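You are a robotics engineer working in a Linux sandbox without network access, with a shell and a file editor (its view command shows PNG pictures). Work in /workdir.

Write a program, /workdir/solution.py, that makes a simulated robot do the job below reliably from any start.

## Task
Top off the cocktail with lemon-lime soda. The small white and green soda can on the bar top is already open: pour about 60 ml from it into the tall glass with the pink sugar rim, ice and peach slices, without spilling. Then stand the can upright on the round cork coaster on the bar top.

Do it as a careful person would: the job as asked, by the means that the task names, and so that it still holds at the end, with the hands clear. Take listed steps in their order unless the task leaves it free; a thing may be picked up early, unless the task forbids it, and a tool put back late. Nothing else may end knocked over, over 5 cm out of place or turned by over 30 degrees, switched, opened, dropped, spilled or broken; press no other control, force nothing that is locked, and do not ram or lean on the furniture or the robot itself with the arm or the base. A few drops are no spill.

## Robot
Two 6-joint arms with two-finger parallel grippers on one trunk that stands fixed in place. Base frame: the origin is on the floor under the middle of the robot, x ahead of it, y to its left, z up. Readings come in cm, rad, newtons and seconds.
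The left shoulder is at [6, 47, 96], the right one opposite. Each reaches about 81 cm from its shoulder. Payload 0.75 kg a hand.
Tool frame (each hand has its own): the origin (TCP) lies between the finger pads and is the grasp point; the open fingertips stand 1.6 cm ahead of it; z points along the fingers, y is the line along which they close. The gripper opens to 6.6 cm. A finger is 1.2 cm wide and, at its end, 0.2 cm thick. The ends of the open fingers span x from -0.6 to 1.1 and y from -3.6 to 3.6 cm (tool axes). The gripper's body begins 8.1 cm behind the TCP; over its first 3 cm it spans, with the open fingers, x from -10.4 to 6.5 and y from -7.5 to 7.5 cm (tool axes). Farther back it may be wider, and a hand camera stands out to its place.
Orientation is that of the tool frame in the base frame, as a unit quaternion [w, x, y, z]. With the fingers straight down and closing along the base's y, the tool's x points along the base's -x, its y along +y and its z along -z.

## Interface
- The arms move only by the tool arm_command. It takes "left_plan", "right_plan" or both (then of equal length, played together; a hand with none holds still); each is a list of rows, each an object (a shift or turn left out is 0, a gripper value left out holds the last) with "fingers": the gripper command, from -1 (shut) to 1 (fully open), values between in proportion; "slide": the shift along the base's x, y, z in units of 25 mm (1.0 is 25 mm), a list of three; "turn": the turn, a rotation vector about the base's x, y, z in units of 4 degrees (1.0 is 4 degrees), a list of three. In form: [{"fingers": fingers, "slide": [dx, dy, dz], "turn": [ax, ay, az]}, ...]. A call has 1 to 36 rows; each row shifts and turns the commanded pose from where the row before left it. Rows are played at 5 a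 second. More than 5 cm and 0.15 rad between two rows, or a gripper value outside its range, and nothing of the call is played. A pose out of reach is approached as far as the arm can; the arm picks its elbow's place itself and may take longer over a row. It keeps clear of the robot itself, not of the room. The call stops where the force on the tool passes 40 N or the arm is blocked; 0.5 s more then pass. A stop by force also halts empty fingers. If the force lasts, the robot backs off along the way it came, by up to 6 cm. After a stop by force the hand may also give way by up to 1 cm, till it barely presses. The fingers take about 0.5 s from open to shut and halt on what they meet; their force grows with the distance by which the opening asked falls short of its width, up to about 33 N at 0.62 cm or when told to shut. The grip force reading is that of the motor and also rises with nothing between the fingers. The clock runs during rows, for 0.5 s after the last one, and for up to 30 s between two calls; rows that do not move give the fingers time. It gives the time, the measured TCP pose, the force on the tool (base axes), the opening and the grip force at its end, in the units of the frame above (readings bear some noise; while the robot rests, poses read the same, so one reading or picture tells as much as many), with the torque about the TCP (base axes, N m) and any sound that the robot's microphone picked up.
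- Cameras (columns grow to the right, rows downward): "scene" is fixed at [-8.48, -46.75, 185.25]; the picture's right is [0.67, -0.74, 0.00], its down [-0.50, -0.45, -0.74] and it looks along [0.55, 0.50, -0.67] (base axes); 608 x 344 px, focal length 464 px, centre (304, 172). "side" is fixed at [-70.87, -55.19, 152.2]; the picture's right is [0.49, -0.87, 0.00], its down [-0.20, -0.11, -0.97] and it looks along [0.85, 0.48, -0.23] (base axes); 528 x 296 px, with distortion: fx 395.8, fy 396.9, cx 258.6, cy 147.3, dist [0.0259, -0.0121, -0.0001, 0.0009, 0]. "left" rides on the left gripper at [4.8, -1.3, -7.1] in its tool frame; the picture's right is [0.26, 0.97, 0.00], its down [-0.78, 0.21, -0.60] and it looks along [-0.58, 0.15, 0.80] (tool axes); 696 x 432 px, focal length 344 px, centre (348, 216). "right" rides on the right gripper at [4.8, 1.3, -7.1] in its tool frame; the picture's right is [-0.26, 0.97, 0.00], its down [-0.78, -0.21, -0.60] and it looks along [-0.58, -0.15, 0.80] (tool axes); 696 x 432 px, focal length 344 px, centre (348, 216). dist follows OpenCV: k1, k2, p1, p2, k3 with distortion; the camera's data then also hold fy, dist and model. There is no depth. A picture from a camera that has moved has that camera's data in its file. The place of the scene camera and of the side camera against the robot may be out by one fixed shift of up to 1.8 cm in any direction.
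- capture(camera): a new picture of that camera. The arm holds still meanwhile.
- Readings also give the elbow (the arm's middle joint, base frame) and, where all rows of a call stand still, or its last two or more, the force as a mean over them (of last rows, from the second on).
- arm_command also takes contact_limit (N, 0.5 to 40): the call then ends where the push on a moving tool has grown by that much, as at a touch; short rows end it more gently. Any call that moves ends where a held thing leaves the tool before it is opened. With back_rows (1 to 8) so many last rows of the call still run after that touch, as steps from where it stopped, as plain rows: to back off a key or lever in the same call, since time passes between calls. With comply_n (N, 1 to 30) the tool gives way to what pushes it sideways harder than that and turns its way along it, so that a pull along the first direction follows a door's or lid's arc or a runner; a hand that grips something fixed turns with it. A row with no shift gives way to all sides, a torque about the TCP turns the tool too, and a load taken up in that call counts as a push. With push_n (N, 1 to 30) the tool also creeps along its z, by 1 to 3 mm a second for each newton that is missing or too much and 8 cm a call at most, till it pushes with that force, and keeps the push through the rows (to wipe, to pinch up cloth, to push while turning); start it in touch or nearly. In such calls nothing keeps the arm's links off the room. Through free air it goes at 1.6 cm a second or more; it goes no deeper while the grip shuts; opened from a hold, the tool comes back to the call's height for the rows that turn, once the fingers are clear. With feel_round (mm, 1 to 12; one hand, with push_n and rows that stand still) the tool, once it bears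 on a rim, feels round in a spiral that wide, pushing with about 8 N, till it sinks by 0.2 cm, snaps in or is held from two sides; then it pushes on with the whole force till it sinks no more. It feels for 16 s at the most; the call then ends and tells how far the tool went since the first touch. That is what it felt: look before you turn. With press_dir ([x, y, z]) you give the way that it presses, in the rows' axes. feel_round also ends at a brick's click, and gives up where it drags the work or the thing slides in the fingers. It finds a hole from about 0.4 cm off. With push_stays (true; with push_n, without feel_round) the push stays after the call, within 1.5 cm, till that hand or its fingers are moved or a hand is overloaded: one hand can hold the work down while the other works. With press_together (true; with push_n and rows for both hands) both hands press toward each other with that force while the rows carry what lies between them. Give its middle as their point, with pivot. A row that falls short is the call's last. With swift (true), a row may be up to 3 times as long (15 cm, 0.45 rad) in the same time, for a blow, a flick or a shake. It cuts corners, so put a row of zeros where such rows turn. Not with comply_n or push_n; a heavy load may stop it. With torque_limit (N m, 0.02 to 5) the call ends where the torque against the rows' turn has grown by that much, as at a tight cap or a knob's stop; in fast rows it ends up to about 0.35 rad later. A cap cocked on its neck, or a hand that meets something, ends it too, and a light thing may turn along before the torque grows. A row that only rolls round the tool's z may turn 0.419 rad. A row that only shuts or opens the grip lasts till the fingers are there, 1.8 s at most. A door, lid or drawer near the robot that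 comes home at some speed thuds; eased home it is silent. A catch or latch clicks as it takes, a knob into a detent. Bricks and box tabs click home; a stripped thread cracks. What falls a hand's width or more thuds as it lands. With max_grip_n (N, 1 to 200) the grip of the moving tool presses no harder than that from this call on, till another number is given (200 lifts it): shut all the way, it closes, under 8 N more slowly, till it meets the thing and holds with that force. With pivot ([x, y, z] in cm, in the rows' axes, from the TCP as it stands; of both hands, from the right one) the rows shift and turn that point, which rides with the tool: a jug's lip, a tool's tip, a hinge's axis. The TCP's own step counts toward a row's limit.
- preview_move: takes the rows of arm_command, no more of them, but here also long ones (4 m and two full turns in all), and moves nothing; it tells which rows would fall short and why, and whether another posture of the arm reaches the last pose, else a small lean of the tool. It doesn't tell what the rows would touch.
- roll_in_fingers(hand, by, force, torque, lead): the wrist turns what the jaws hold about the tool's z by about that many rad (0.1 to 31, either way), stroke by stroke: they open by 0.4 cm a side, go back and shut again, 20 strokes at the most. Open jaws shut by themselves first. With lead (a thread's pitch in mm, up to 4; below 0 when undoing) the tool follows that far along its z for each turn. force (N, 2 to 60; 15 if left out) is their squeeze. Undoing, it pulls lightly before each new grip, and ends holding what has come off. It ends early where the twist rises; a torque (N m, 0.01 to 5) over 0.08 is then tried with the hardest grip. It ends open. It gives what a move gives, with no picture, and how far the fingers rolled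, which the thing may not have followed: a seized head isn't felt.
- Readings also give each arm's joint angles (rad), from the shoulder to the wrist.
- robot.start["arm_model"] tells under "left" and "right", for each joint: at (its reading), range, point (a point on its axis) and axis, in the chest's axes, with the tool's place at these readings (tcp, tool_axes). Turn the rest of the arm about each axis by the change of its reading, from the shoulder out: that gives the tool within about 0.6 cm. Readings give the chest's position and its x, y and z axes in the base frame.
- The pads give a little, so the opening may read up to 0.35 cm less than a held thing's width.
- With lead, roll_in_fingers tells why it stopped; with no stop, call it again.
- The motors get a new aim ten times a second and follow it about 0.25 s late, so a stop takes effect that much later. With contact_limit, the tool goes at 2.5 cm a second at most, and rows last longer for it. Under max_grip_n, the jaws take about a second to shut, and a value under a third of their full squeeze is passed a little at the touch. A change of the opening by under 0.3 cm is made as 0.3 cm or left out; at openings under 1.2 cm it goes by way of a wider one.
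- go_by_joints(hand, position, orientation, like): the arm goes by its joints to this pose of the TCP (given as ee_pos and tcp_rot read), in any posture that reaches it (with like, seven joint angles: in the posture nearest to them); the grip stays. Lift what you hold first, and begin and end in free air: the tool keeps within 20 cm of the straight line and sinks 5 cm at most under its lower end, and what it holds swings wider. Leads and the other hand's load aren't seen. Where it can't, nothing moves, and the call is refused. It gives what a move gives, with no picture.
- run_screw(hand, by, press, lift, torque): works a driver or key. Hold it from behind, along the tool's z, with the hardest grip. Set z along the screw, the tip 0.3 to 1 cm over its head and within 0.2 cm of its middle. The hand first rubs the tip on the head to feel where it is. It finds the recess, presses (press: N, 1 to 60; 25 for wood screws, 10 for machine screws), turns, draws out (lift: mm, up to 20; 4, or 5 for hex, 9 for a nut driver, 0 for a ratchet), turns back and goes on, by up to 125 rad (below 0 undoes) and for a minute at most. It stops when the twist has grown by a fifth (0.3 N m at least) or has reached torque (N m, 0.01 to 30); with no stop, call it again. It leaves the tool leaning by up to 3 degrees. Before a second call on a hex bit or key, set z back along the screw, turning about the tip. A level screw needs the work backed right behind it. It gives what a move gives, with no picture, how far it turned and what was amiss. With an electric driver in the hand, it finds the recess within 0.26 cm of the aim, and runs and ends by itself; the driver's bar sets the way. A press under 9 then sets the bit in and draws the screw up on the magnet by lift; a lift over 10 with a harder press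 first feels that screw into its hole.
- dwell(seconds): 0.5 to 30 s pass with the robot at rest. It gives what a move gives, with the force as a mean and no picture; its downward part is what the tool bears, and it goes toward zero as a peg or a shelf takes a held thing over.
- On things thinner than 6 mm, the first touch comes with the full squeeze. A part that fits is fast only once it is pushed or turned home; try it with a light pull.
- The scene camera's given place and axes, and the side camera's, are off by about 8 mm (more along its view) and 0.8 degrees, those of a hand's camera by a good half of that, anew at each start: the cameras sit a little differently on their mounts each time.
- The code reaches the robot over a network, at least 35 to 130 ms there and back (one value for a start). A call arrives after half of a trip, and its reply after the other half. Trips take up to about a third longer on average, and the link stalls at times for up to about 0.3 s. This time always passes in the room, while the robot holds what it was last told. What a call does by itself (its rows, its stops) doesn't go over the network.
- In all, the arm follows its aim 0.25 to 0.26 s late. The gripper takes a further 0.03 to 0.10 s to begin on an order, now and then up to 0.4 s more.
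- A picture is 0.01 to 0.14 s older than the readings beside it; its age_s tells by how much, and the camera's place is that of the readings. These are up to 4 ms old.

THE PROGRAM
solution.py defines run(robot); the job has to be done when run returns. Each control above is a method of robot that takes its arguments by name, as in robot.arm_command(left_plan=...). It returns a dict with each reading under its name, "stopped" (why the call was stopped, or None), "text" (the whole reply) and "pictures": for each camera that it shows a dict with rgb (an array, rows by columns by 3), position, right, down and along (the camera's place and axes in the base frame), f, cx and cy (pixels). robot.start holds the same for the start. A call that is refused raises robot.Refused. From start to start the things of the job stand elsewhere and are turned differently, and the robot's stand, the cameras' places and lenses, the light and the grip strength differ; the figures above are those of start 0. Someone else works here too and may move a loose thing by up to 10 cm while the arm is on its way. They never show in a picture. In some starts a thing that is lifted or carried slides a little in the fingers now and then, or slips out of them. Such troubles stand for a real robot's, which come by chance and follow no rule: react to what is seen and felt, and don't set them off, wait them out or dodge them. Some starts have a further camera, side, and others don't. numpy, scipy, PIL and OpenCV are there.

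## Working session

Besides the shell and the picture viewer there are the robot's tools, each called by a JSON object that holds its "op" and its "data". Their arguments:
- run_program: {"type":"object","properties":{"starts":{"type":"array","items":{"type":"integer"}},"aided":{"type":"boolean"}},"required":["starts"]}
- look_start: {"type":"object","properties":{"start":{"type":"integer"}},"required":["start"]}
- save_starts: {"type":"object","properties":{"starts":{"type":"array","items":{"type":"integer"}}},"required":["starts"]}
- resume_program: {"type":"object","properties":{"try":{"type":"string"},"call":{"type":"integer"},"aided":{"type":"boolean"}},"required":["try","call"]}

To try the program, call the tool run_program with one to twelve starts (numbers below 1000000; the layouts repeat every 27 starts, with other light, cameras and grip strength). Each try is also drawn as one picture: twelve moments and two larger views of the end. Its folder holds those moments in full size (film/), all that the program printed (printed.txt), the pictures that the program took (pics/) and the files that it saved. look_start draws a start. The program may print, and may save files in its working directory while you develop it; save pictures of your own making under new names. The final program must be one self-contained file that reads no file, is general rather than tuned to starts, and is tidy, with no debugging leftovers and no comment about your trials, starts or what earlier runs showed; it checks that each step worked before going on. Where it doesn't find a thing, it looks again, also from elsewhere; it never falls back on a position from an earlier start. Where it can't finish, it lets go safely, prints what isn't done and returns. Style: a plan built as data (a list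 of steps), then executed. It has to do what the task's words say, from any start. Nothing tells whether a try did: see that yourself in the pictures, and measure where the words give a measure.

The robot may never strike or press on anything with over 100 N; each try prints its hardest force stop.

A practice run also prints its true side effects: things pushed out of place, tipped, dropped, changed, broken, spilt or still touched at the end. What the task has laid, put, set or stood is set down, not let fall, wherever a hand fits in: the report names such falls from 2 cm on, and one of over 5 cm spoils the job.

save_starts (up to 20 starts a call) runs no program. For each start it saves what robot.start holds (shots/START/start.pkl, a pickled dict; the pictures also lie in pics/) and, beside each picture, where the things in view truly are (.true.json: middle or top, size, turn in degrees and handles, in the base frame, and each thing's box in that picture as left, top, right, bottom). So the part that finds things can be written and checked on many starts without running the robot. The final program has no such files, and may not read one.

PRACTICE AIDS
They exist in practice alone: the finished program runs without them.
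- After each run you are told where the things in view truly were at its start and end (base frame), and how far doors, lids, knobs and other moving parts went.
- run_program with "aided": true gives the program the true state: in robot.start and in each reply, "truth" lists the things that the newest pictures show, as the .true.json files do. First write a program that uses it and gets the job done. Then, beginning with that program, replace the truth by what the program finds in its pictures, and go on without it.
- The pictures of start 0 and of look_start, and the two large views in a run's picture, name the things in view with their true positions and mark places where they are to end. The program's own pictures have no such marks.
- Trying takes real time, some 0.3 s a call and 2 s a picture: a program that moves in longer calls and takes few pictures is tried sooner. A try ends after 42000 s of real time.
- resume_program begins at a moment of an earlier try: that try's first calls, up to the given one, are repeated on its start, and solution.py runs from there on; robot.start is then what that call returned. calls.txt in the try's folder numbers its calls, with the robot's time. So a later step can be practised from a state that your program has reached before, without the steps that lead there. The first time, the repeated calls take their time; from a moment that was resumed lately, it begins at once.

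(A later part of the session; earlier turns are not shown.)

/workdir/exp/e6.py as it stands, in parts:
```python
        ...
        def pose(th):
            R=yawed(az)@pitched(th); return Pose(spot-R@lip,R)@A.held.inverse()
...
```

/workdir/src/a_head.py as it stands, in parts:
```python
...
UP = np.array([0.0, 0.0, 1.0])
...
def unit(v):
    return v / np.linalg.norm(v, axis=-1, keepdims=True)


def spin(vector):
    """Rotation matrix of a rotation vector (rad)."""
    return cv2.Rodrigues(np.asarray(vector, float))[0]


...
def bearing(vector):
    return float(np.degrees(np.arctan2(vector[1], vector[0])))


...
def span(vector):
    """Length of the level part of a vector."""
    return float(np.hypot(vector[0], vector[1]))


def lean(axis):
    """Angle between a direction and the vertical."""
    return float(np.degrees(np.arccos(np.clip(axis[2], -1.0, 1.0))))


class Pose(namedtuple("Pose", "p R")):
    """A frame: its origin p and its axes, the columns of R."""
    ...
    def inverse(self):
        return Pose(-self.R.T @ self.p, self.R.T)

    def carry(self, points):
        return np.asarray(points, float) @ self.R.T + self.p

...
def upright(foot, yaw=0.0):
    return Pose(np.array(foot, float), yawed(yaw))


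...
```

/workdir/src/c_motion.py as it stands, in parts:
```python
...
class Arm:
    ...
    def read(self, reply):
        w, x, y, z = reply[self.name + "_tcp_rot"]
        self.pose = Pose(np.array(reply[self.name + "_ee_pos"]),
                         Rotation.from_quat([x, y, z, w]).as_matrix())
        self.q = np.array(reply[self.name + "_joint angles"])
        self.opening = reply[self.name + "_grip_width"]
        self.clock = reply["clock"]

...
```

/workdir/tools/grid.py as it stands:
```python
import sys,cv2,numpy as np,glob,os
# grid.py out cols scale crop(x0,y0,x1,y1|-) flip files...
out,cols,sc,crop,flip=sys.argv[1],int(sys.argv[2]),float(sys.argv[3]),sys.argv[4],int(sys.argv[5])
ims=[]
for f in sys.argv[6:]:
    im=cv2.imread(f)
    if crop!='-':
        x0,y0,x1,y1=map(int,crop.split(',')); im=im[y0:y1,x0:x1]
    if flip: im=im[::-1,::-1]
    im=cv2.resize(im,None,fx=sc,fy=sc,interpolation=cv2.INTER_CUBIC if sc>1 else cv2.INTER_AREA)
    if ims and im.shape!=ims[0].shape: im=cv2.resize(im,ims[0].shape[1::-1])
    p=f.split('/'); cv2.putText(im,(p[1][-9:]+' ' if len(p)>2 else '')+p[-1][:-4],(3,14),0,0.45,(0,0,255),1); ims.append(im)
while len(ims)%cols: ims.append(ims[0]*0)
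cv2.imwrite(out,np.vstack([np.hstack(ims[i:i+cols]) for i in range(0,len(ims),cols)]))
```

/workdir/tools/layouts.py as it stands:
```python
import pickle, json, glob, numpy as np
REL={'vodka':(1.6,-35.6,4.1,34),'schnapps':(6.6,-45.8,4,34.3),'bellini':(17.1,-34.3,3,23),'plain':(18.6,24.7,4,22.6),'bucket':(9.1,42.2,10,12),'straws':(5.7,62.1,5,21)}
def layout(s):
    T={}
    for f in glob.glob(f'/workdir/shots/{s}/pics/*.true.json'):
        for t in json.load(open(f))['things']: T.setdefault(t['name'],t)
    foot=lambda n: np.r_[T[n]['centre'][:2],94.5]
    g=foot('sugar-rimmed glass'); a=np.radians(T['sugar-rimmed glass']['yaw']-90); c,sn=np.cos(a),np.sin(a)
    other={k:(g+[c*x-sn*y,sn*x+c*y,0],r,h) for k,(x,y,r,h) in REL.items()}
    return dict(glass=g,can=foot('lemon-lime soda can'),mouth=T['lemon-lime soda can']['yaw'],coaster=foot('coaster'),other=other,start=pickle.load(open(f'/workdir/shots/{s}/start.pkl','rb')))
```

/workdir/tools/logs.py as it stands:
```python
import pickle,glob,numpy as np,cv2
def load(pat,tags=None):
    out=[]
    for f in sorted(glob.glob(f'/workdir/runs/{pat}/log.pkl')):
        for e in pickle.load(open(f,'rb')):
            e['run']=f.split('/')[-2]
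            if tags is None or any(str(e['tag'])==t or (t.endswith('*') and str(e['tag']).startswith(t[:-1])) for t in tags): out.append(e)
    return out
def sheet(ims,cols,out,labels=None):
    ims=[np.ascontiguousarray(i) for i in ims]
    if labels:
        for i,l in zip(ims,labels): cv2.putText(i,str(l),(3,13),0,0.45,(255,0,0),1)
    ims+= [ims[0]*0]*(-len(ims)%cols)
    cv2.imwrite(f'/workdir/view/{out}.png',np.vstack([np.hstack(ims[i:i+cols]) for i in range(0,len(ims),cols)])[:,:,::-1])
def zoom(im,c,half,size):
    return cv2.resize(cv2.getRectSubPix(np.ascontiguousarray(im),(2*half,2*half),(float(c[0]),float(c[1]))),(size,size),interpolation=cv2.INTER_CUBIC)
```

View /workdir/view/a.png

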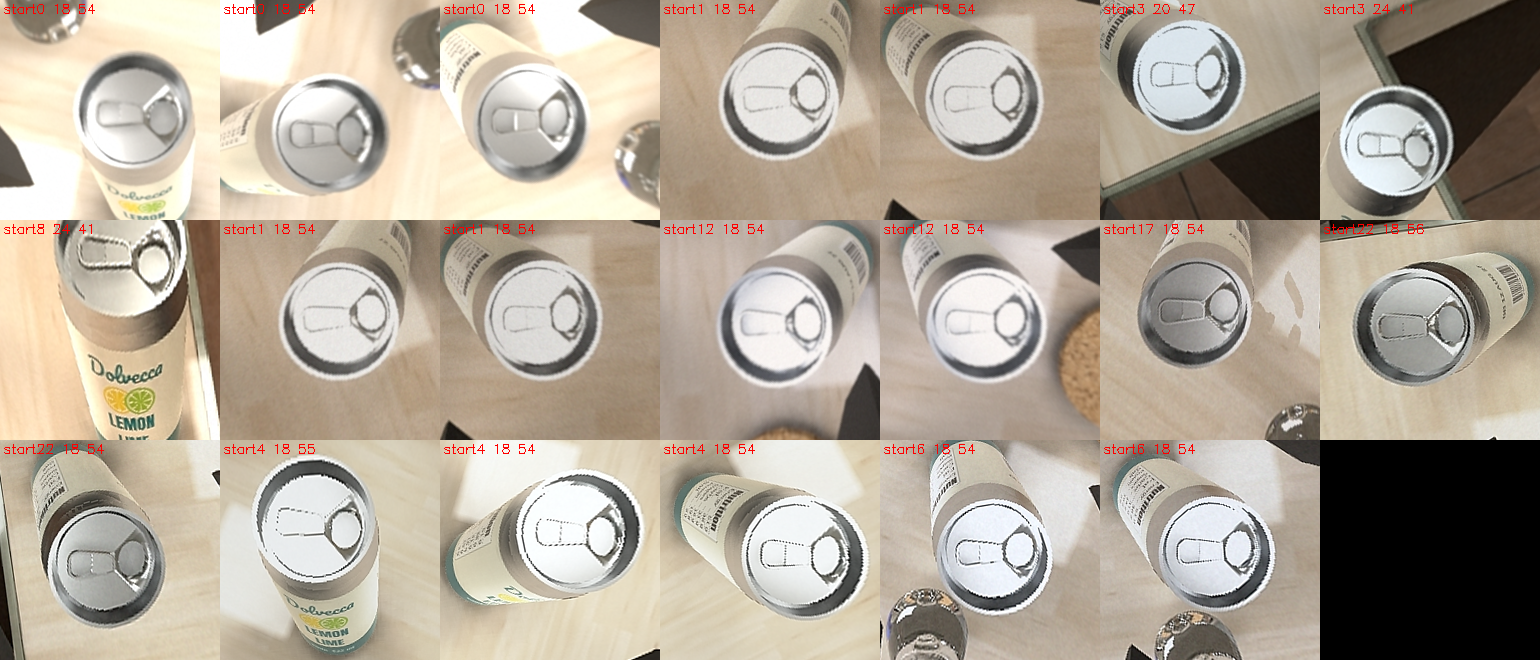

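```bash
cd /workdir && ls runs/004_start1/pics/*_right.png runs/003_start1/pics/*_right.png | tr '\n' ' '; python tools/grid.py view/a.png 3 0.85 - 1 $(ls runs/004_start1/pics/*_right.png | tail -n +2 | head -6)
```

```text
runs/003_start1/pics/000_right.png runs/003_start1/pics/007_right.png runs/003_start1/pics/009_right.png runs/004_start1/pics/000_right.png runs/004_start1/pics/005_right.png runs/004_start1/pics/008_right.png runs/004_start1/pics/011_right.png runs/004_start1/pics/013_right.png runs/004_start1/pics/034_right.png runs/004_start1/pics/046_right.png 
```

View /workdir/view/a.png

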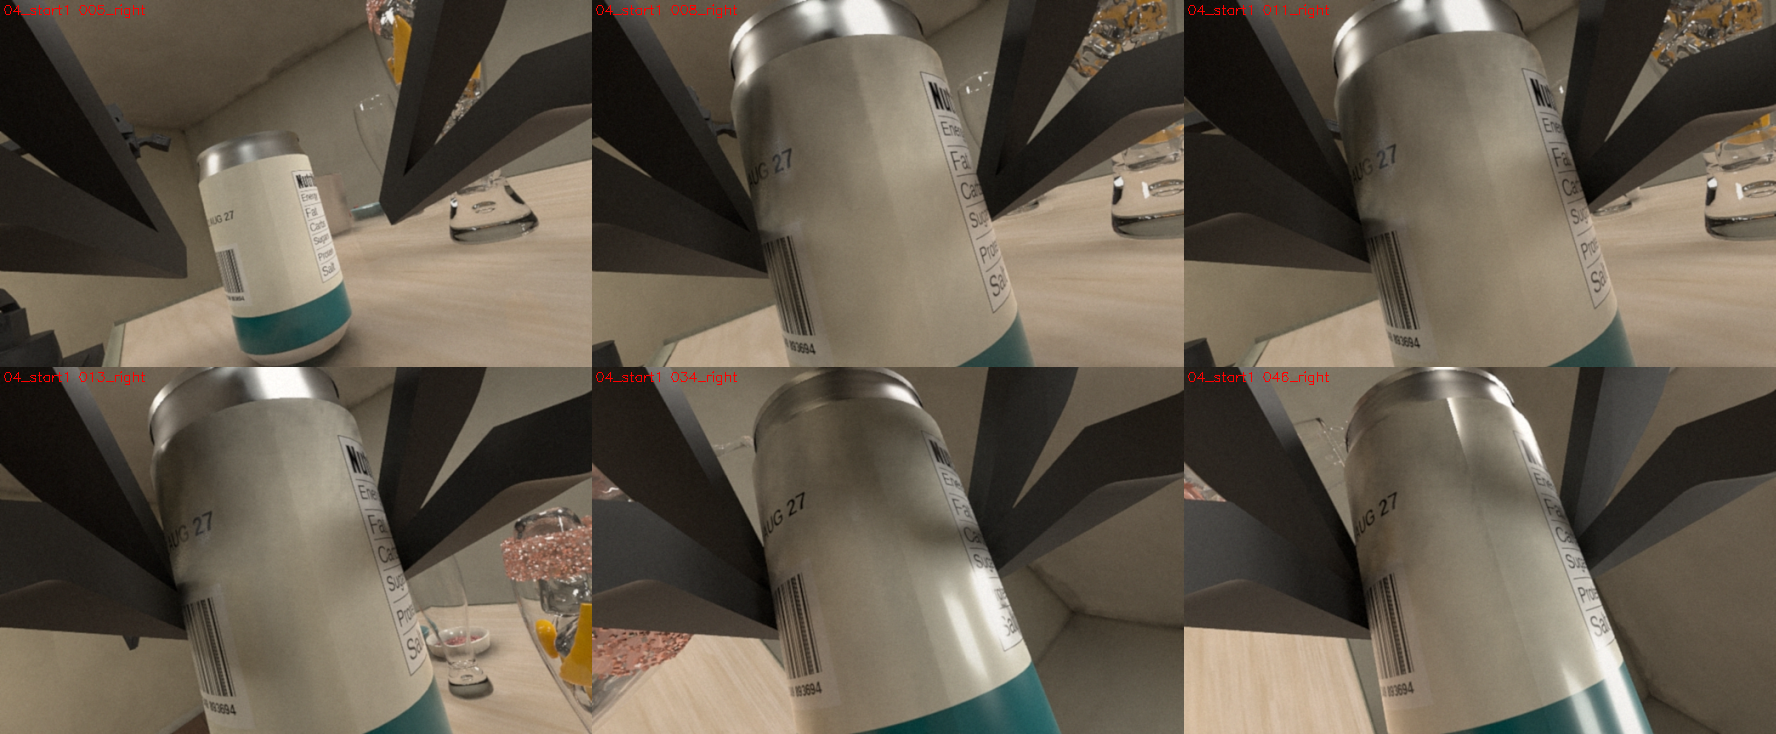

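{"op": "save_starts", "data": {"starts": [40,41,42,43,44,45,46,47,48,49,50,51,52,53,54,55,56,57,58,59]}}

```text
shots/40: start.pkl, pics/000_scene.true.json, pics/000_right.true.json, pics/000_left.true.json, pics/000_side.true.json
shots/41: start.pkl, pics/000_scene.true.json, pics/000_right.true.json, pics/000_left.true.json, pics/000_side.true.json
shots/42: start.pkl, pics/000_scene.true.json, pics/000_right.true.json, pics/000_left.true.json, pics/000_side.true.json
shots/43: start.pkl, pics/000_scene.true.json, pics/000_right.true.json, pics/000_left.true.json, pics/000_side.true.json
shots/44: start.pkl, pics/000_scene.true.json, pics/000_right.true.json, pics/000_left.true.json, pics/000_side.true.json
shots/45: start.pkl, pics/000_scene.true.json, pics/000_right.true.json, pics/000_left.true.json, pics/000_side.true.json
shots/46: start.pkl, pics/000_scene.true.json, pics/000_right.true.json, pics/000_left.true.json, pics/000_side.true.json
shots/47: start.pkl, pics/000_scene.true.json, pics/000_right.true.json, pics/000_left.true.json, pics/000_side.true.json
shots/48: start.pkl, pics/000_scene.true.json, pics/000_right.true.json, pics/000_left.true.json, pics/000_side.true.json
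shots/49: start.pkl, pics/000_scene.true.json, pics/000_right.true.json, pics/000_left.true.json, pics/000_side.true.json
shots/50: start.pkl, pics/000_scene.true.json, pics/000_right.true.json, pics/000_left.true.json, pics/000_side.true.json
shots/51: start.pkl, pics/000_scene.true.json, pics/000_right.true.json, pics/000_left.true.json, pics/000_side.true.json
shots/52: start.pkl, pics/000_scene.true.json, pics/000_right.true.json, pics/000_left.true.json, pics/000_side.true.json
shots/53: start.pkl, pics/000_scene.true.json, pics/000_right.true.json, pics/000_left.true.json, pics/000_side.true.json
shots/54: start.pkl, pics/000_scene.true.json, pics/000_right.true.json, pics/000_left.true.json, pics/000_side.true.json
shots/55: start.pkl, pics/000_scene.true.json, pics/000_right.true.json, pics/000_left.true.json, pics/000_side.true.json
shots/56: start.pkl, pics/000_scene.true.json, pics/000_right.true.json, pics/000_left.true.json, pics/000_side.true.json
shots/57: start.pkl, pics/000_scene.true.json, pics/000_right.true.json, pics/000_left.true.json, pics/000_side.true.json
shots/58: start.pkl, pics/000_scene.true.json, pics/000_right.true.json, pics/000_left.true.json, pics/000_side.true.json
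shots/59: start.pkl, pics/000_scene.true.json, pics/000_right.true.json, pics/000_left.true.json, pics/000_side.true.json
```

{"op": "save_starts", "data": {"starts": [60,61,62,63,64,65,66,67,68,69,70,71,72,73,74,75,76,77,78,79]}}

```text
shots/60: start.pkl, pics/000_scene.true.json, pics/000_right.true.json, pics/000_left.true.json, pics/000_side.true.json
shots/61: start.pkl, pics/000_scene.true.json, pics/000_right.true.json, pics/000_left.true.json, pics/000_side.true.json
shots/62: start.pkl, pics/000_scene.true.json, pics/000_right.true.json, pics/000_left.true.json, pics/000_side.true.json
shots/63: start.pkl, pics/000_scene.true.json, pics/000_right.true.json, pics/000_left.true.json, pics/000_side.true.json
shots/64: start.pkl, pics/000_scene.true.json, pics/000_right.true.json, pics/000_left.true.json, pics/000_side.true.json
shots/65: start.pkl, pics/000_scene.true.json, pics/000_right.true.json, pics/000_left.true.json, pics/000_side.true.json
shots/66: start.pkl, pics/000_scene.true.json, pics/000_right.true.json, pics/000_left.true.json, pics/000_side.true.json
shots/67: start.pkl, pics/000_scene.true.json, pics/000_right.true.json, pics/000_left.true.json, pics/000_side.true.json
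shots/68: start.pkl, pics/000_scene.true.json, pics/000_right.true.json, pics/000_left.true.json, pics/000_side.true.json
shots/69: start.pkl, pics/000_scene.true.json, pics/000_right.true.json, pics/000_left.true.json, pics/000_side.true.json
shots/70: start.pkl, pics/000_scene.true.json, pics/000_right.true.json, pics/000_left.true.json, pics/000_side.true.json
shots/71: start.pkl, pics/000_scene.true.json, pics/000_right.true.json, pics/000_left.true.json, pics/000_side.true.json
shots/72: start.pkl, pics/000_scene.true.json, pics/000_right.true.json, pics/000_left.true.json, pics/000_side.true.json
shots/73: start.pkl, pics/000_scene.true.json, pics/000_right.true.json, pics/000_left.true.json, pics/000_side.true.json
shots/74: start.pkl, pics/000_scene.true.json, pics/000_right.true.json, pics/000_left.true.json, pics/000_side.true.json
shots/75: start.pkl, pics/000_scene.true.json, pics/000_right.true.json, pics/000_left.true.json, pics/000_side.true.json
shots/76: start.pkl, pics/000_scene.true.json, pics/000_right.true.json, pics/000_left.true.json, pics/000_side.true.json
shots/77: start.pkl, pics/000_scene.true.json, pics/000_right.true.json, pics/000_left.true.json, pics/000_side.true.json
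shots/78: start.pkl, pics/000_scene.true.json, pics/000_right.true.json, pics/000_left.true.json, pics/000_side.true.json
shots/79: start.pkl, pics/000_scene.true.json, pics/000_right.true.json, pics/000_left.true.json, pics/000_side.true.json
```

```bash
cd /workdir && cat > tools/crops.py <<'E'
import sys,pickle,json,numpy as np,cv2
sys.path.insert(0,'/workdir/tools')
from logs import *
from layouts import layout
def proj(c,P):
    q=(np.asarray(P)-c['position'])@np.array([c['right'],c['down'],c['along']]).T
    return c['f']*q[...,:2]/q[...,2:]+[c['cx'],c['cy']],q[...,2]
if __name__=='__main__':
    what,h,half=sys.argv[1],float(sys.argv[2]),float(sys.argv[3])
    ims=[];lab=[]
    for s in range(80):
        L=layout(s); c=L['start']['pictures']['scene']
        uv,d=proj(c,L[what]+[0,0,h])
        ims.append(zoom(c['rgb'],uv,int(half*c['f']/d),118)); lab.append(s)
    sheet(ims,16,what,lab)
E
python tools/crops.py can 5 9; python tools/crops.py glass 12 14; python tools/crops.py coaster 0 9; python -c "
import cv2,numpy as np
cv2.imwrite('view/a.png',np.vstack([cv2.imread('view/%s.png'%n) for n in ('can','glass')]))"
```

```text
(no output)
```

View /workdir/view/a.png

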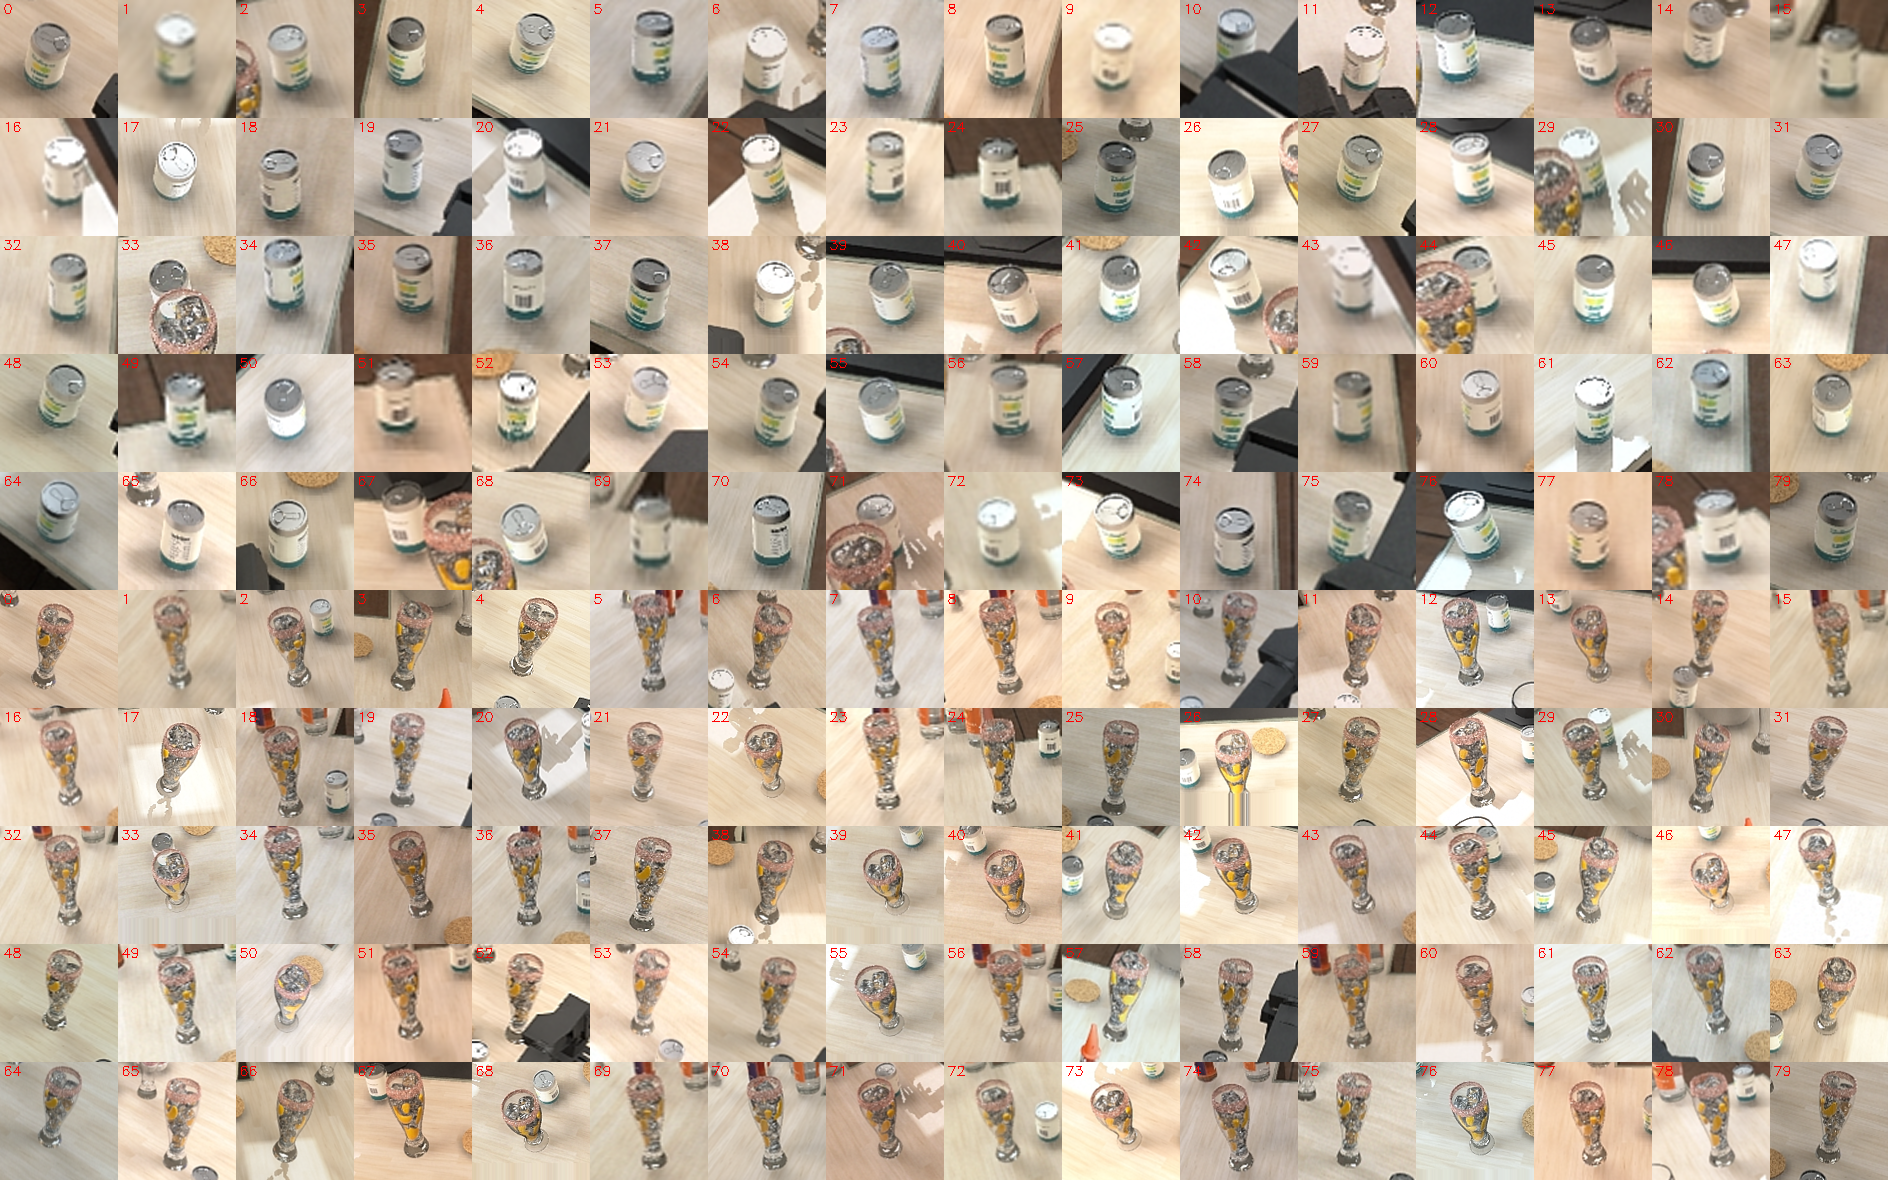

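View /workdir/view/coaster.png

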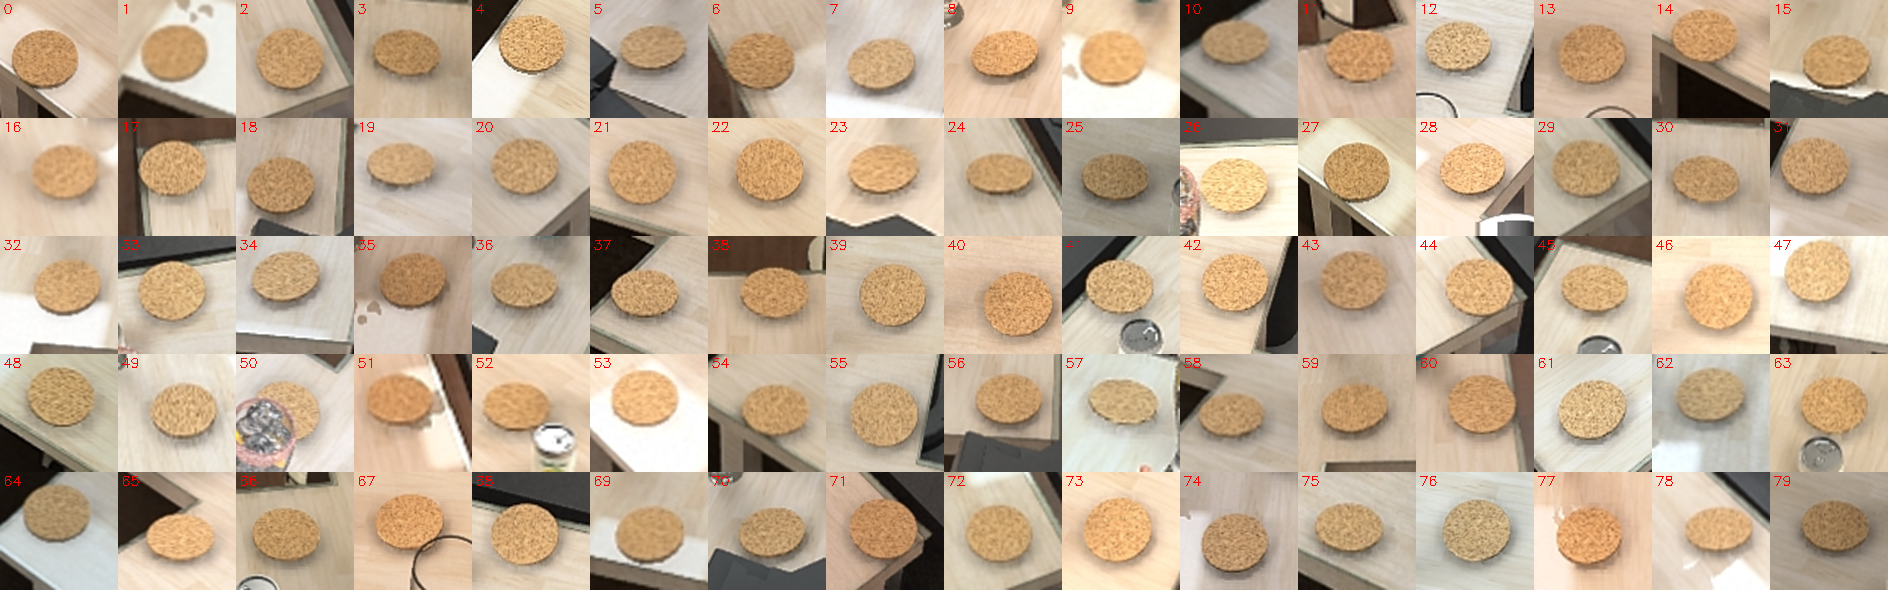

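```bash
cd /workdir && python -c "import matplotlib" ; cat > /tmp/st.py <<'E'
import sys; sys.path.insert(0,'/workdir/tools')
from crops import *
exec(open('/workdir/src/a_head.py').read())
np.set_printoptions(precision=2,suppress=True,linewidth=200)
def bal(c):
    rgb=c['rgb'].astype('f4'); x,y=np.meshgrid(np.arange(35,76,1.),np.arange(-45,26,1.))
    uv,d=proj(c,np.stack([x,y,0*x+94.5],-1).reshape(-1,3)); h,w=rgb.shape[:2]
    ok=(d>0)&(uv[:,0]>=0)&(uv[:,0]<w-1)&(uv[:,1]>=0)&(uv[:,1]<h-1); px=rgb[uv[ok,1].astype(int),uv[ok,0].astype(int)]
    px=px[px.max(1)<250]; px=px[px[:,1]>0.7*np.percentile(px[:,1],75)]
    bar=np.median(px,0); l=np.log(rgb/bar+0.12); return bar,np.stack([l[...,0]-l[...,1],l[...,1]-l[...,2],l[...,1]-np.log(1.12)],-1)
rows=[]
for s in range(80):
    L=layout(s); c=L['start']['pictures']['scene']; bar,F=bal(c); Fb=cv2.GaussianBlur(F,(0,0),0.8)
    def patch(P,r):
        uv,d=proj(c,P); k=int(r*c['f']/d); return cv2.getRectSubPix(Fb,(2*k,2*k),tuple(map(float,uv))).reshape(-1,3),(c['f']/d)**2
    p,a=patch(L['can']+[0,0,2],6); teal=np.median(p[np.argsort(p[:,0])[:int(3*a)]],0)
    p,a=patch(L['coaster'],2); cork=np.median(p,0)
    p,a=patch(L['glass']+[0,0,21.5],6); pink=np.median(p[np.argsort(-(p[:,0]-p[:,1]))[:int(12*a)]],0)
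    p,a=patch(L['glass']+[0,0,13],6); peach=np.median(p[np.argsort(-(p[:,1]))[:int(4*a)]],0)
    floor=np.median(F[(F[...,2]<-0.5)&(F[...,0]>0.08)],0)
    rows.append(np.r_[teal,cork,pink,peach,floor,bar])
rows=np.array(rows)
for i,n in enumerate(['teal','cork','pink','peach','floor','bar']): print(n,*[np.nanpercentile(rows[:,3*i:3*i+3],q,axis=0) for q in(0,5,50,95,100)])
E
python /tmp/st.py
```

```text
Traceback (most recent call last):
  File "<string>", line 1, in <module>
    import matplotlib
ModuleNotFoundError: No module named 'matplotlib'
Traceback (most recent call last):
  File "/tmp/st.py", line 16, in <module>
    p,a=patch(L['can']+[0,0,2],6); teal=np.median(p[np.argsort(p[:,0])[:int(3*a)]],0)
        ~~~~~^^^^^^^^^^^^^^^^^^^^
  File "/tmp/st.py", line 15, in patch
    uv,d=proj(c,P); k=int(r*c['f']/d); return cv2.getRectSubPix(Fb,(2*k,2*k),tuple(map(float,uv))).reshape(-1,3),(c['f']/d)**2
                                              ~~~~~~~~~~~~~~~~~^^^^^^^^^^^^^^^^^^^^^^^^^^^^^^^^^^^
cv2.error: OpenCV(4.12.0) /io/opencv/modules/imgproc/src/samplers.cpp:420: error: (-210:Unsupported format or combination of formats) Unsupported combination of input and output formats in function 'getRectSubPix'
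```

```bash
cd /workdir && sed -i 's/Fb=cv2.GaussianBlur(F,(0,0),0.8)/Fb=cv2.GaussianBlur(F.astype("f4"),(0,0),0.8)/' /tmp/st.py && python /tmp/st.py
```

```text
teal [-0.52 -0.1  -0.74] [-0.4  -0.08 -0.73] [-0.25 -0.04 -0.61] [-0.13 -0.01 -0.3 ] [-0.04  0.13 -0.18]
cork [ 0.05  0.18 -0.29] [ 0.11  0.2  -0.25] [ 0.13  0.22 -0.19] [ 0.14  0.23 -0.12] [0.16 0.24 0.13]
pink [ 0.09 -0.16 -1.14] [ 0.12 -0.01 -1.02] [ 0.14  0.   -0.35] [ 0.39  0.02 -0.25] [ 0.47  0.13 -0.07]
peach [ 0.05  0.23 -0.48] [ 0.11  0.36 -0.45] [ 0.17  0.6  -0.37] [ 0.21  0.91 -0.07] [0.22 1.25 0.13]
floor [ 0.13  0.08 -1.17] [ 0.13  0.09 -1.04] [ 0.15  0.11 -0.96] [ 0.17  0.12 -0.76] [ 0.18  0.13 -0.65]
bar [170. 157. 140.] [185.8 173.8 153.7] [213.  198.  174.5] [239.1  223.05 208.1 ] [243. 232. 220.]
```

```bash
cd /workdir && cat > src/b_vision.py <<'E'


# ---------------------------------------------------------------- seeing

BAR = 94.5                              # height of the bar top
WORK_MIDDLE = np.array([50.0, -8.0, BAR])
WORK_SPREAD = (32.0, 48.0, 0.0)         # half the size of the part of the bar that is searched

# A colour is a soft range of redness, yellowness and lightness, relative to the bar top.
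ANY = (-9, -8, 8, 9)
COLOURS = {
    "teal": ((-9, -8, -0.25, -0.08), (-0.5, -0.3, 0.05, 0.2), (-9, -8, -0.3, 0.0)),
    "pink": ((0.05, 0.12, 0.3, 0.45), (-0.2, -0.08, 0.04, 0.1), (-1.3, -0.9, 0.3, 0.5)),
    "cork": ((0.02, 0.08, 0.2, 0.3), (0.08, 0.17, 0.35, 0.5), (-0.9, -0.55, 0.3, 0.5)),
    "peach": ((0.0, 0.08, 0.3, 0.42), (0.2, 0.4, 8, 9), (-1.2, -0.8, 8, 9)),
    "dusky": (ANY, ANY, (-1.3, -0.9, -0.35, -0.1)),
    "pale": ((-0.2, -0.1, 0.04, 0.1), (-0.3, -0.2, 0.08, 0.16), (-1.0, -0.5, 8, 9)),
}

# A round thing: its profile (radius, height) from the foot over the top, the weights of the
# circles at the profile's corners, and the weights of colours on its stretches and beside them.
Solid = namedtuple("Solid", "name profile circles outline paint beside")
CAN = Solid(
    "can", [(2.4, 0.0), (2.85, 0.75), (2.85, 2.45), (2.85, 8.6), (2.55, 9.5), (2.6, 9.9), (0.0, 9.9)],
    circles={1: 0.1, 2: 0.15, 3: 0.15, 5: 0.3}, outline={1: 0.05, 2: 0.25},
    paint={(1, "teal"): 0.6, (2, "pale"): 0.15, (3, "teal"): -0.3, (5, "teal"): -0.3},
    beside={(1, "teal"): -0.4})
GLASS = Solid(
    "glass", [(2.9, 0.0), (2.1, 4.5), (2.7, 9.0), (3.7, 15.0), (3.95, 20.3), (3.9, 22.6)],
    circles={4: 0.1, 5: 0.15}, outline={1: 0.05, 2: 0.1, 3: 0.1, 4: 0.1},
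    paint={(4, "pink"): 0.6, (3, "pink"): -0.3, (1, "dusky"): 0.15, (2, "dusky"): 0.15,
           (2, "peach"): 0.3, (3, "peach"): 0.3},
    beside={(4, "pink"): -0.3, (1, "dusky"): -0.1, (2, "dusky"): -0.1})
COASTER = Solid(
    "coaster", [(5.0, 0.0), (5.0, 0.6), (3.0, 0.6), (0.0, 0.6)],
    circles={1: 0.4}, outline={}, paint={(1, "cork"): 0.7, (2, "cork"): 0.1}, beside={(0, "cork"): -0.7})

Marks = namedtuple("Marks", "points tangents weights")


def circle(radius, height, angles):
    return np.stack(np.broadcast_arrays(radius * np.cos(angles), radius * np.sin(angles), height), axis=-1)


def marks_of(solid, eye):
    """Where a solid shows edges and colours to an eye on the x side of its axis."""
    away, above = span(eye), eye[2]
    profile, found = np.array(solid.profile), {}

    def limb(stretch, radius, height):
        """Angle from the front at which the surface turns out of sight."""
        widening, rise = profile[stretch + 1] - profile[stretch]
        return np.arccos(np.clip((radius + widening * (above - height) / max(rise, 1e-6)) / away, -1, 1))

    def along(stretch, count):
        shares = (np.arange(count)[:, None] + 0.5) / count
        return (profile[stretch] + shares * (profile[stretch + 1] - profile[stretch])).T

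    def add(kind, points, weight, tangents=0.0):
        points = points.reshape(-1, 3)
        found.setdefault(kind, []).append(
            (points, np.broadcast_to(tangents, points.shape), np.full(len(points), weight / len(points))))

    for corner, weight in solid.circles.items():
        radius, height = profile[corner]
        on_top = height == profile[-1, 1] and above > height
        angles = np.linspace(-0.97, 0.97, 40 if on_top else 20) * (np.pi if on_top else limb(corner - 1, radius, height))
        add("edge", circle(radius, height, angles), weight, circle(1.0, 0.0, angles + np.pi / 2))
    for stretch, weight in solid.outline.items():
        radius, height = along(stretch, 8)
        widening, rise = unit(profile[stretch + 1] - profile[stretch])
        for side in (-1, 1):
            angles = side * limb(stretch, radius, height)
            add("edge", circle(radius, height, angles), weight / 2, circle(widening, rise, angles))
    for (stretch, colour), weight in solid.paint.items():
        radius, height = along(stretch, 3)
        add(colour, circle(radius, height, np.linspace(-0.85, 0.85, 11)[:, None] * limb(stretch, radius, height)), weight)
    for (stretch, colour), weight in solid.beside.items():
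        radius, height = along(stretch, 3)
        angles = np.array([-1.0, 1.0])[:, None] * limb(stretch, radius, height)
        if solid is COASTER:
            angles = np.linspace(-np.pi, np.pi, 12, endpoint=False)[:, None]
        add(colour, circle(radius + np.array([0.6, 1.2])[:, None, None], height, angles), weight)
    return {kind: Marks(*map(np.concatenate, zip(*parts))) for kind, parts in found.items()}


class View:
    """One picture, its camera, and the fitting of solids to it."""

    def __init__(self, picture):
        self.camera = Pose(np.array(picture["position"]),
                           np.array([picture["right"], picture["down"], picture["along"]]).T)
        self.focal, self.centre = picture["f"], np.array([picture["cx"], picture["cy"]]) - 0.5
        self.rgb = picture["rgb"].astype(np.float32)
        self.log = np.log(self.rgb / self.bar_colour() + 0.12) - np.float32(np.log(1.12))
        self.maps = {}

    def pixels(self, points):
        local = (points - self.camera.p) @ self.camera.R
        return self.focal * local[..., :2] / np.maximum(local[..., 2:], 0.1) + self.centre

    def sample(self, image, points):
        """Values of an image where points (rows by columns by 3) appear; zero outside it."""
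        return cv2.remap(image, self.pixels(points).astype(np.float32), None, cv2.INTER_LINEAR)

    def bar_colour(self):
        colours = self.sample(self.rgb, grid(WORK_MIDDLE, (20, 35, 0), 0.7)[None])[0]
        colours = colours[(colours[:, 1] > 70) & (colours.max(axis=1) < 250)]
        if len(colours) < 100:
            colours = self.rgb[self.rgb.max(axis=2) < 250]
        return np.median(colours[colours[:, 1] >= 0.7 * np.percentile(colours[:, 1], 80)], axis=0)

    def map(self, kind, blur):
        """How much each pixel has of a colour, or its edge as a vector of twice the angle."""
        if (kind, blur) not in self.maps:
            if kind == "edge":
                smooth = cv2.GaussianBlur(self.log, (0, 0), blur)
                down, right = np.gradient(smooth * np.float32(blur ** 0.7), axis=(0, 1))
                doubled = np.dstack([(right ** 2 - down ** 2).sum(axis=2), (2 * right * down).sum(axis=2)])
                strength = np.sqrt(np.linalg.norm(doubled, axis=2, keepdims=True)) + 1e-6
                image = doubled / (strength * (strength + 0.05))
            else:
                red, green, blue = cv2.split(cv2.GaussianBlur(self.log, (0, 0), 0.8))
                shares = [np.interp(channel, limits, (0, 1, 1, 0))
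                          for channel, limits in zip((red - green, green - blue, green), COLOURS[kind])]
                image = cv2.GaussianBlur(np.prod(shares, axis=0), (0, 0), blur)
            self.maps[kind, blur] = image.astype(np.float32)
        return self.maps[kind, blur]

    def scores(self, solid, feet, axes, coarseness):
        """How well the picture shows the solid at each of these places, to coarseness cm."""
        to_eye = self.camera.p - feet
        above = (to_eye * axes).sum(axis=1, keepdims=True)
        front = to_eye - above * axes
        eye = np.array([np.median(np.linalg.norm(front, axis=1)), 0.0, np.median(above)])
        frames = np.stack([unit(front), np.cross(axes, unit(front)), axes], axis=1)
        blur = round(max(0.8, coarseness * self.focal / np.linalg.norm(eye)), 1)
        total = np.zeros(len(feet))
        for kind, marks in marks_of(solid, eye).items():
            points = feet[:, None] + marks.points @ frames
            values = self.sample(self.map(kind, blur), points)
            if kind == "edge":
                run = unit(self.pixels(points + 0.05 * marks.tangents @ frames) - self.pixels(points) + 1e-9)
                values = (values[..., 0] * (run[..., 1] ** 2 - run[..., 0] ** 2)
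                          - values[..., 1] * 2 * run[..., 0] * run[..., 1])
            total += values @ marks.weights
        return total

    def find(self, solid, guess, spread, sway=0.0):
        """Best pose of a solid within spread cm and about sway degrees of a guess, and its score."""
        step = max(0.3, (np.prod(np.maximum(spread, 0.5)) / 1500) ** (1 / 3))
        feet = grid(guess.p, spread, step)
        scores = self.scores(solid, feet, np.tile(guess.R[:, 2], (len(feet), 1)), step / 3)
        random = np.random.default_rng(0)
        mean = np.r_[feet[scores.argmax()], 0.0, 0.0]
        cover = np.diag(np.r_[np.minimum(spread, 1.5 * step), np.full(2, np.radians(sway))] ** 2)
        for coarseness in np.repeat([0.3, 0.15, 0.08, 0.04], 4):
            trials = random.multivariate_normal(mean, cover, 250, method="eigh")
            axes = unit(guess.R[:, 2] + trials[:, 3:] @ guess.R[:, :2].T)
            scores = self.scores(solid, trials[:, :3], axes, coarseness)
            scores -= 0.01 * (trials[:, 3:] ** 2).sum(axis=1) / np.radians(max(sway, 1.0)) ** 2
            scores -= np.maximum(np.abs(trials[:, :3] - guess.p) - spread, 0.0).sum(axis=1)
            best = trials[np.argsort(scores)[-25:]]
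            cover = 0.3 * cover + 0.8 * (best - mean).T @ (best - mean) / len(best)
            mean = best.mean(axis=0)
        return Pose(mean[:3], guess.R @ spin([-mean[4], mean[3], 0.0])), scores.max()


def grid(middle, spread, step):
    ticks = [np.arange(-(half // step), half // step + 1) * step for half in spread]
    return middle + np.stack(np.meshgrid(*ticks), axis=-1).reshape(-1, 3)
E
cat > tools/vis.py <<'E'
import sys,time; sys.path.insert(0,'/workdir/tools')
from crops import *
exec(open('/workdir/src/a_head.py').read()); exec(open('/workdir/src/b_vision.py').read())
np.set_printoptions(precision=2,suppress=True,linewidth=200)
NAMES={'can':'lemon-lime soda can','glass':'sugar-rimmed glass','coaster':'coaster'}
def draw(v,solid,pose,k=1,im=None,col=(255,0,255)):
    if im is None: im=cv2.resize(v.rgb.astype('u1'),None,fx=k,fy=k,interpolation=cv2.INTER_CUBIC)
    e=pose.inverse().carry(v.camera.p); F=pose@upright(np.zeros(3),bearing(e))
    for p in (v.pixels(F.carry(marks_of(solid,e)['edge'].points))+.5)*k-.5: cv2.circle(im,(int(round(p[0])),int(round(p[1]))),1,col,-1)
    return im
def readpose(e,h):
    r=e['read']; w,x,y,z=r[h+'_tcp_rot']; return Pose(np.array(r[h+'_ee_pos']),Rotation.from_quat([x,y,z,w]).as_matrix())
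def foot(e,n):
    t=e['truth'].get(NAMES[n]); return None if t is None else np.r_[t['centre'][:2],t['foot_top_z'][0]]
E
cat > tools/t_survey.py <<'E'
from vis import *
res={}
t0=time.time()
for s in range(80):
    L=layout(s); v=View(L['start']['pictures']['scene']); got={}
    for S in(GLASS,CAN,COASTER):
        p,sc=v.find(S,upright(WORK_MIDDLE),WORK_SPREAD); 
        feet=grid(WORK_MIDDLE,WORK_SPREAD,.8); far=np.linalg.norm(feet-L[S.name],axis=1)>9; feet=feet[far]
        alt=v.scores(S,feet,np.tile(UP,(len(feet),1)),.1)
        res.setdefault(S.name,[]).append((s,sc,span(p.p-L[S.name]),alt.max(),*feet[alt.argmax()][:2]-L['glass'][:2]))
print('time',(time.time()-t0)/80)
for n,r in res.items():
    r=np.array(r); print(n,'score pct',np.percentile(r[:,1],[0,5,25,50,100]),'err',np.percentile(r[:,2],[50,90,100]),'alt',np.percentile(r[:,3],[50,90,100]))
    print(r[np.argsort(r[:,1]-r[:,3])[:7]])
E
cd tools && python t_survey.py
```

```text
time 1.8415399104356767
glass score pct [0.64 0.87 0.97 1.01 1.3 ] err [1.57 3.59 5.89] alt [0.44 0.55 0.71]
[[  9.     0.87   1.25   0.71  18.    43.2 ]
 [  1.     0.81   2.     0.63  18.8   43.4 ]
 [ 46.     0.64   1.14   0.38   4.4  -31.  ]
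 [ 47.     1.01   4.99   0.67  24.4   38.4 ]
 [ 77.     0.99   1.08   0.64  26.    46.6 ]
 [ 69.     0.93   0.51   0.56  15.6   47.4 ]
 [ 21.     0.89   1.5    0.52  16.4   27.2 ]]
can score pct [0.4  0.56 0.78 0.88 1.14] err [ 1.44  3.6  34.96] alt [0.42 0.49 0.56]
[[ 71.     0.44  32.47   0.41  18.   -35.2 ]
 [ 10.     0.52  34.96   0.48 -33.2   28.2 ]
 [ 33.     0.4    4.96   0.33  -1.2   -0.6 ]
 [  9.     0.56   1.16   0.48  -2.   -42.4 ]
 [ 29.     0.56   2.42   0.45  15.6   38.8 ]
 [ 44.     0.6    2.61   0.41   0.4    5.6 ]
 [  1.     0.68   0.98   0.45 -27.6   34.6 ]]
coaster score pct [0.41 0.9  0.96 0.99 1.06] err [1.4  2.98 4.16] alt [0.23 0.3  0.36]
[[ 26.     0.41   1.96   0.16 -16.4   -4.  ]
 [ 50.     0.57   1.3    0.21  17.2   42.6 ]
 [ 51.     0.9    2.97   0.31   2.8  -20.4 ]
 [ 69.     0.96   1.16   0.36   9.2  -18.2 ]
 [ 15.     0.96   1.79   0.36   6.8  -19.8 ]
 [ 23.     0.93   1.12   0.33  10.8  -23.  ]
 [ 16.     0.94   1.26   0.33  -2.   -15.2 ]]
```

```bash
cd /workdir && cat > tools/t_hand.py <<'E'
from vis import *
L=load('00[89]*',['lid','pre9','pre5','grip'])
ims=[];lab=[];line=''
for e in L:
    f=foot(e,'can')
    if f is None: continue
    v=View(e['pic']); t0=time.time()
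    p,sc=v.find(CAN,upright(f),(12,12,4) if e['tag']=='lid' else (4,4,3),4)
    T=readpose(e,e['cam']).inverse()@p
    if e['tag']=='lid': print(line); line=e['run'][4:]
    line+=f" | {e['tag']} {sc:.2f} {np.round(p.carry([0,0,5])-f-5*UP,1)} {lean(p.R[:,2]):.0f}"+(f" y {T.carry([0,0,5.3])[1]:.2f}" if e['tag']=='grip' else '')
    if e['run'] in('009_start4','008_start8','009_start22') and len(ims)<24:
        ims.append(cv2.resize(draw(v,CAN,p)[::-1,::-1],None,fx=.66,fy=.66,interpolation=cv2.INTER_AREA)); lab.append(e['run']+e['tag'])
print(line)
sheet(ims[:16],4,'a',lab)
E
cd tools && python t_hand.py
```

```text
start0 | lid 0.80 [ 0.2 -1.1 -0. ] 2 | pre9 1.08 [ 1.3 -2.3 -0.5] 1 | pre5 1.12 [-0.2 -0.5  0.4] 2 | grip 0.82 [ 0.2 -1.2 -0.5] 6 y -0.74
start0 | lid 0.88 [ 0.1 -1.2 -0.1] 1 | pre9 1.14 [ 2.  -2.  -0.7] 1 | pre5 1.13 [ 1.5 -1.5 -0.7] 1 | grip 0.83 [ 2.3 -3.9 -3. ] 2 y -2.58
start0 | lid 0.88 [ 0.  -1.2  0.3] 2 | pre9 1.16 [ 0.1 -0.7  0.4] 3 | pre5 1.17 [ 0.1 -0.6  0.3] 4 | grip 0.85 [ 1.  -1.1 -0.2] 6 y -0.82
start1 | lid 0.96 [-0.5 -0.4 -0.2] 1 | pre9 1.21 [-0.9  0.1 -0.4] 2 | pre5 1.21 [-0.8  0.  -0.3] 3 | grip 0.51 [ 0.   0.5 -1.2] 3 y 0.07
start1 | lid 0.99 [-0.4 -0.4 -0.2] 2 | pre9 1.12 [ 2.2  0.7 -0.2] 3 | pre5 1.10 [ 1.6  0.4 -0.4] 1 | grip 0.64 [ 3.9 -0.7 -1.7] 2 y -1.46
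start3 | lid 0.65 [ 0.1  1.2 -1. ] 1 | pre9 1.17 [ 0.7  1.6 -0.7] 2 | pre5 1.17 [ 0.7  1.5 -0.6] 2 | grip 1.01 [ 0.8  1.3 -0.6] 2 y 0.09
start3 | lid 0.50 [ 0.1  1.1 -0.9] 2 | pre9 1.19 [ 2.   1.6 -0.3] 2 | pre5 0.95 [ 3.7  1.1 -1. ] 2 | grip 0.95 [ 2.8  0.9 -1.1] 3 y 0.33
start8 | lid 1.08 [ 0.7 -1.9  1.4] 3 | pre9 1.03 [ 1.7 -2.2 -0. ] 2 | pre5 1.26 [ 0.3 -0.4  0.6] 3 | grip 0.93 [ 0.2 -0.9  0.4] 5 y -0.25
start1 | lid 0.96 [-0.5 -0.4 -0.2] 1 | pre9 1.20 [-1.   0.1 -0.4] 2 | pre5 1.25 [-0.8 -0.  -0.4] 2 | grip 0.53 [ 0.1  0.5 -1.2] 2 y 0.01
start1 | lid 1.00 [-0.4 -0.5 -0.2] 2 | pre9 1.13 [ 2.3  0.7 -0.2] 3 | pre5 1.10 [ 1.6  0.4 -0.3] 1 | grip 0.63 [ 3.9 -0.7 -1.6] 2 y -1.46
start12 | lid 0.96 [-0.4  0.  -0.2] 4 | pre9 1.10 [ 2.4  2.  -0.1] 4 | pre5 1.11 [ 2.1  1.4 -0.3] 4 | grip 1.03 [ 1.7  0.4 -0.4] 7 y -0.96
start12 | lid 0.95 [-0.4 -0.  -0.3] 3 | pre9 1.23 [ 1.9 -2.7 -0.3] 1 | pre5 1.09 [ 3.7 -2.5 -0.7] 3 | grip 0.97 [ 4.2 -1.8 -0.7] 5 y -0.22
start17 | lid 0.95 [ 0.3 -1.2 -0.4] 4 | pre9 1.12 [ 1.2  3.1 -2.3] 2 | pre5 1.21 [-0.5  1.5 -1.2] 2 | grip 0.76 [ 0.8  2.2 -1.6] 1 y -0.46
start22 | lid 0.94 [ 0.8 -0.4 -0. ] 3 | pre9 1.09 [ 1.5  1.2 -1.6] 4 | pre5 1.09 [ 1.4  0.9 -1.3] 4 | grip 0.57 [ 1.1  0.3 -0.9] 1 y -0.42
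start22 | lid 0.92 [ 0.9 -0.4 -0.1] 3 | pre9 1.25 [0.  1.6 1. ] 3 | pre5 1.11 [1.7 0.9 0.4] 1 | grip 1.08 [0.9 1.  0.2] 3 y -0.12
start4 | lid 0.95 [0.9 1.1 0.4] 3 | pre9 1.07 [ 1.5 -0.4 -0.8] 5 | pre5 1.06 [ 1.1  0.  -0.6] 5 | grip 0.55 [ 0.9  0.7 -0.4] 1 y 0.48
start4 | lid 0.96 [0.9 1.  0.4] 2 | pre9 1.06 [ 1.9  0.7 -0.6] 3 | pre5 1.04 [ 1.3  0.8 -0.5] 5 | grip 1.02 [ 0.7  0.8 -0.3] 5 y 0.06
start4 | lid 0.99 [0.9 1.  0.4] 3 | pre9 1.06 [ 1.3  0.8 -0.5] 4 | pre5 1.16 [-0.5  1.5  0.3] 5 | grip 0.79 [ 2.4 -1.4 -1. ] 7 y -1.36
start6 | lid 1.04 [ 0.5  0.6 -0.6] 1 | pre9 1.15 [ 3.   1.7 -1.3] 1 | pre5 1.13 [ 2.4  1.3 -1.2] 0 | grip 0.84 [ 1.7  0.8 -1.2] 2 y -0.03
start6 | lid 1.05 [ 0.5  0.5 -0.6] 1 | pre9 1.25 [ 1.1 -0.   0.4] 2 | pre5 1.29 [ 1.  -0.   0.3] 3 | grip 0.90 [ 2.1 -0.2 -0.2] 2 y -0.15
```

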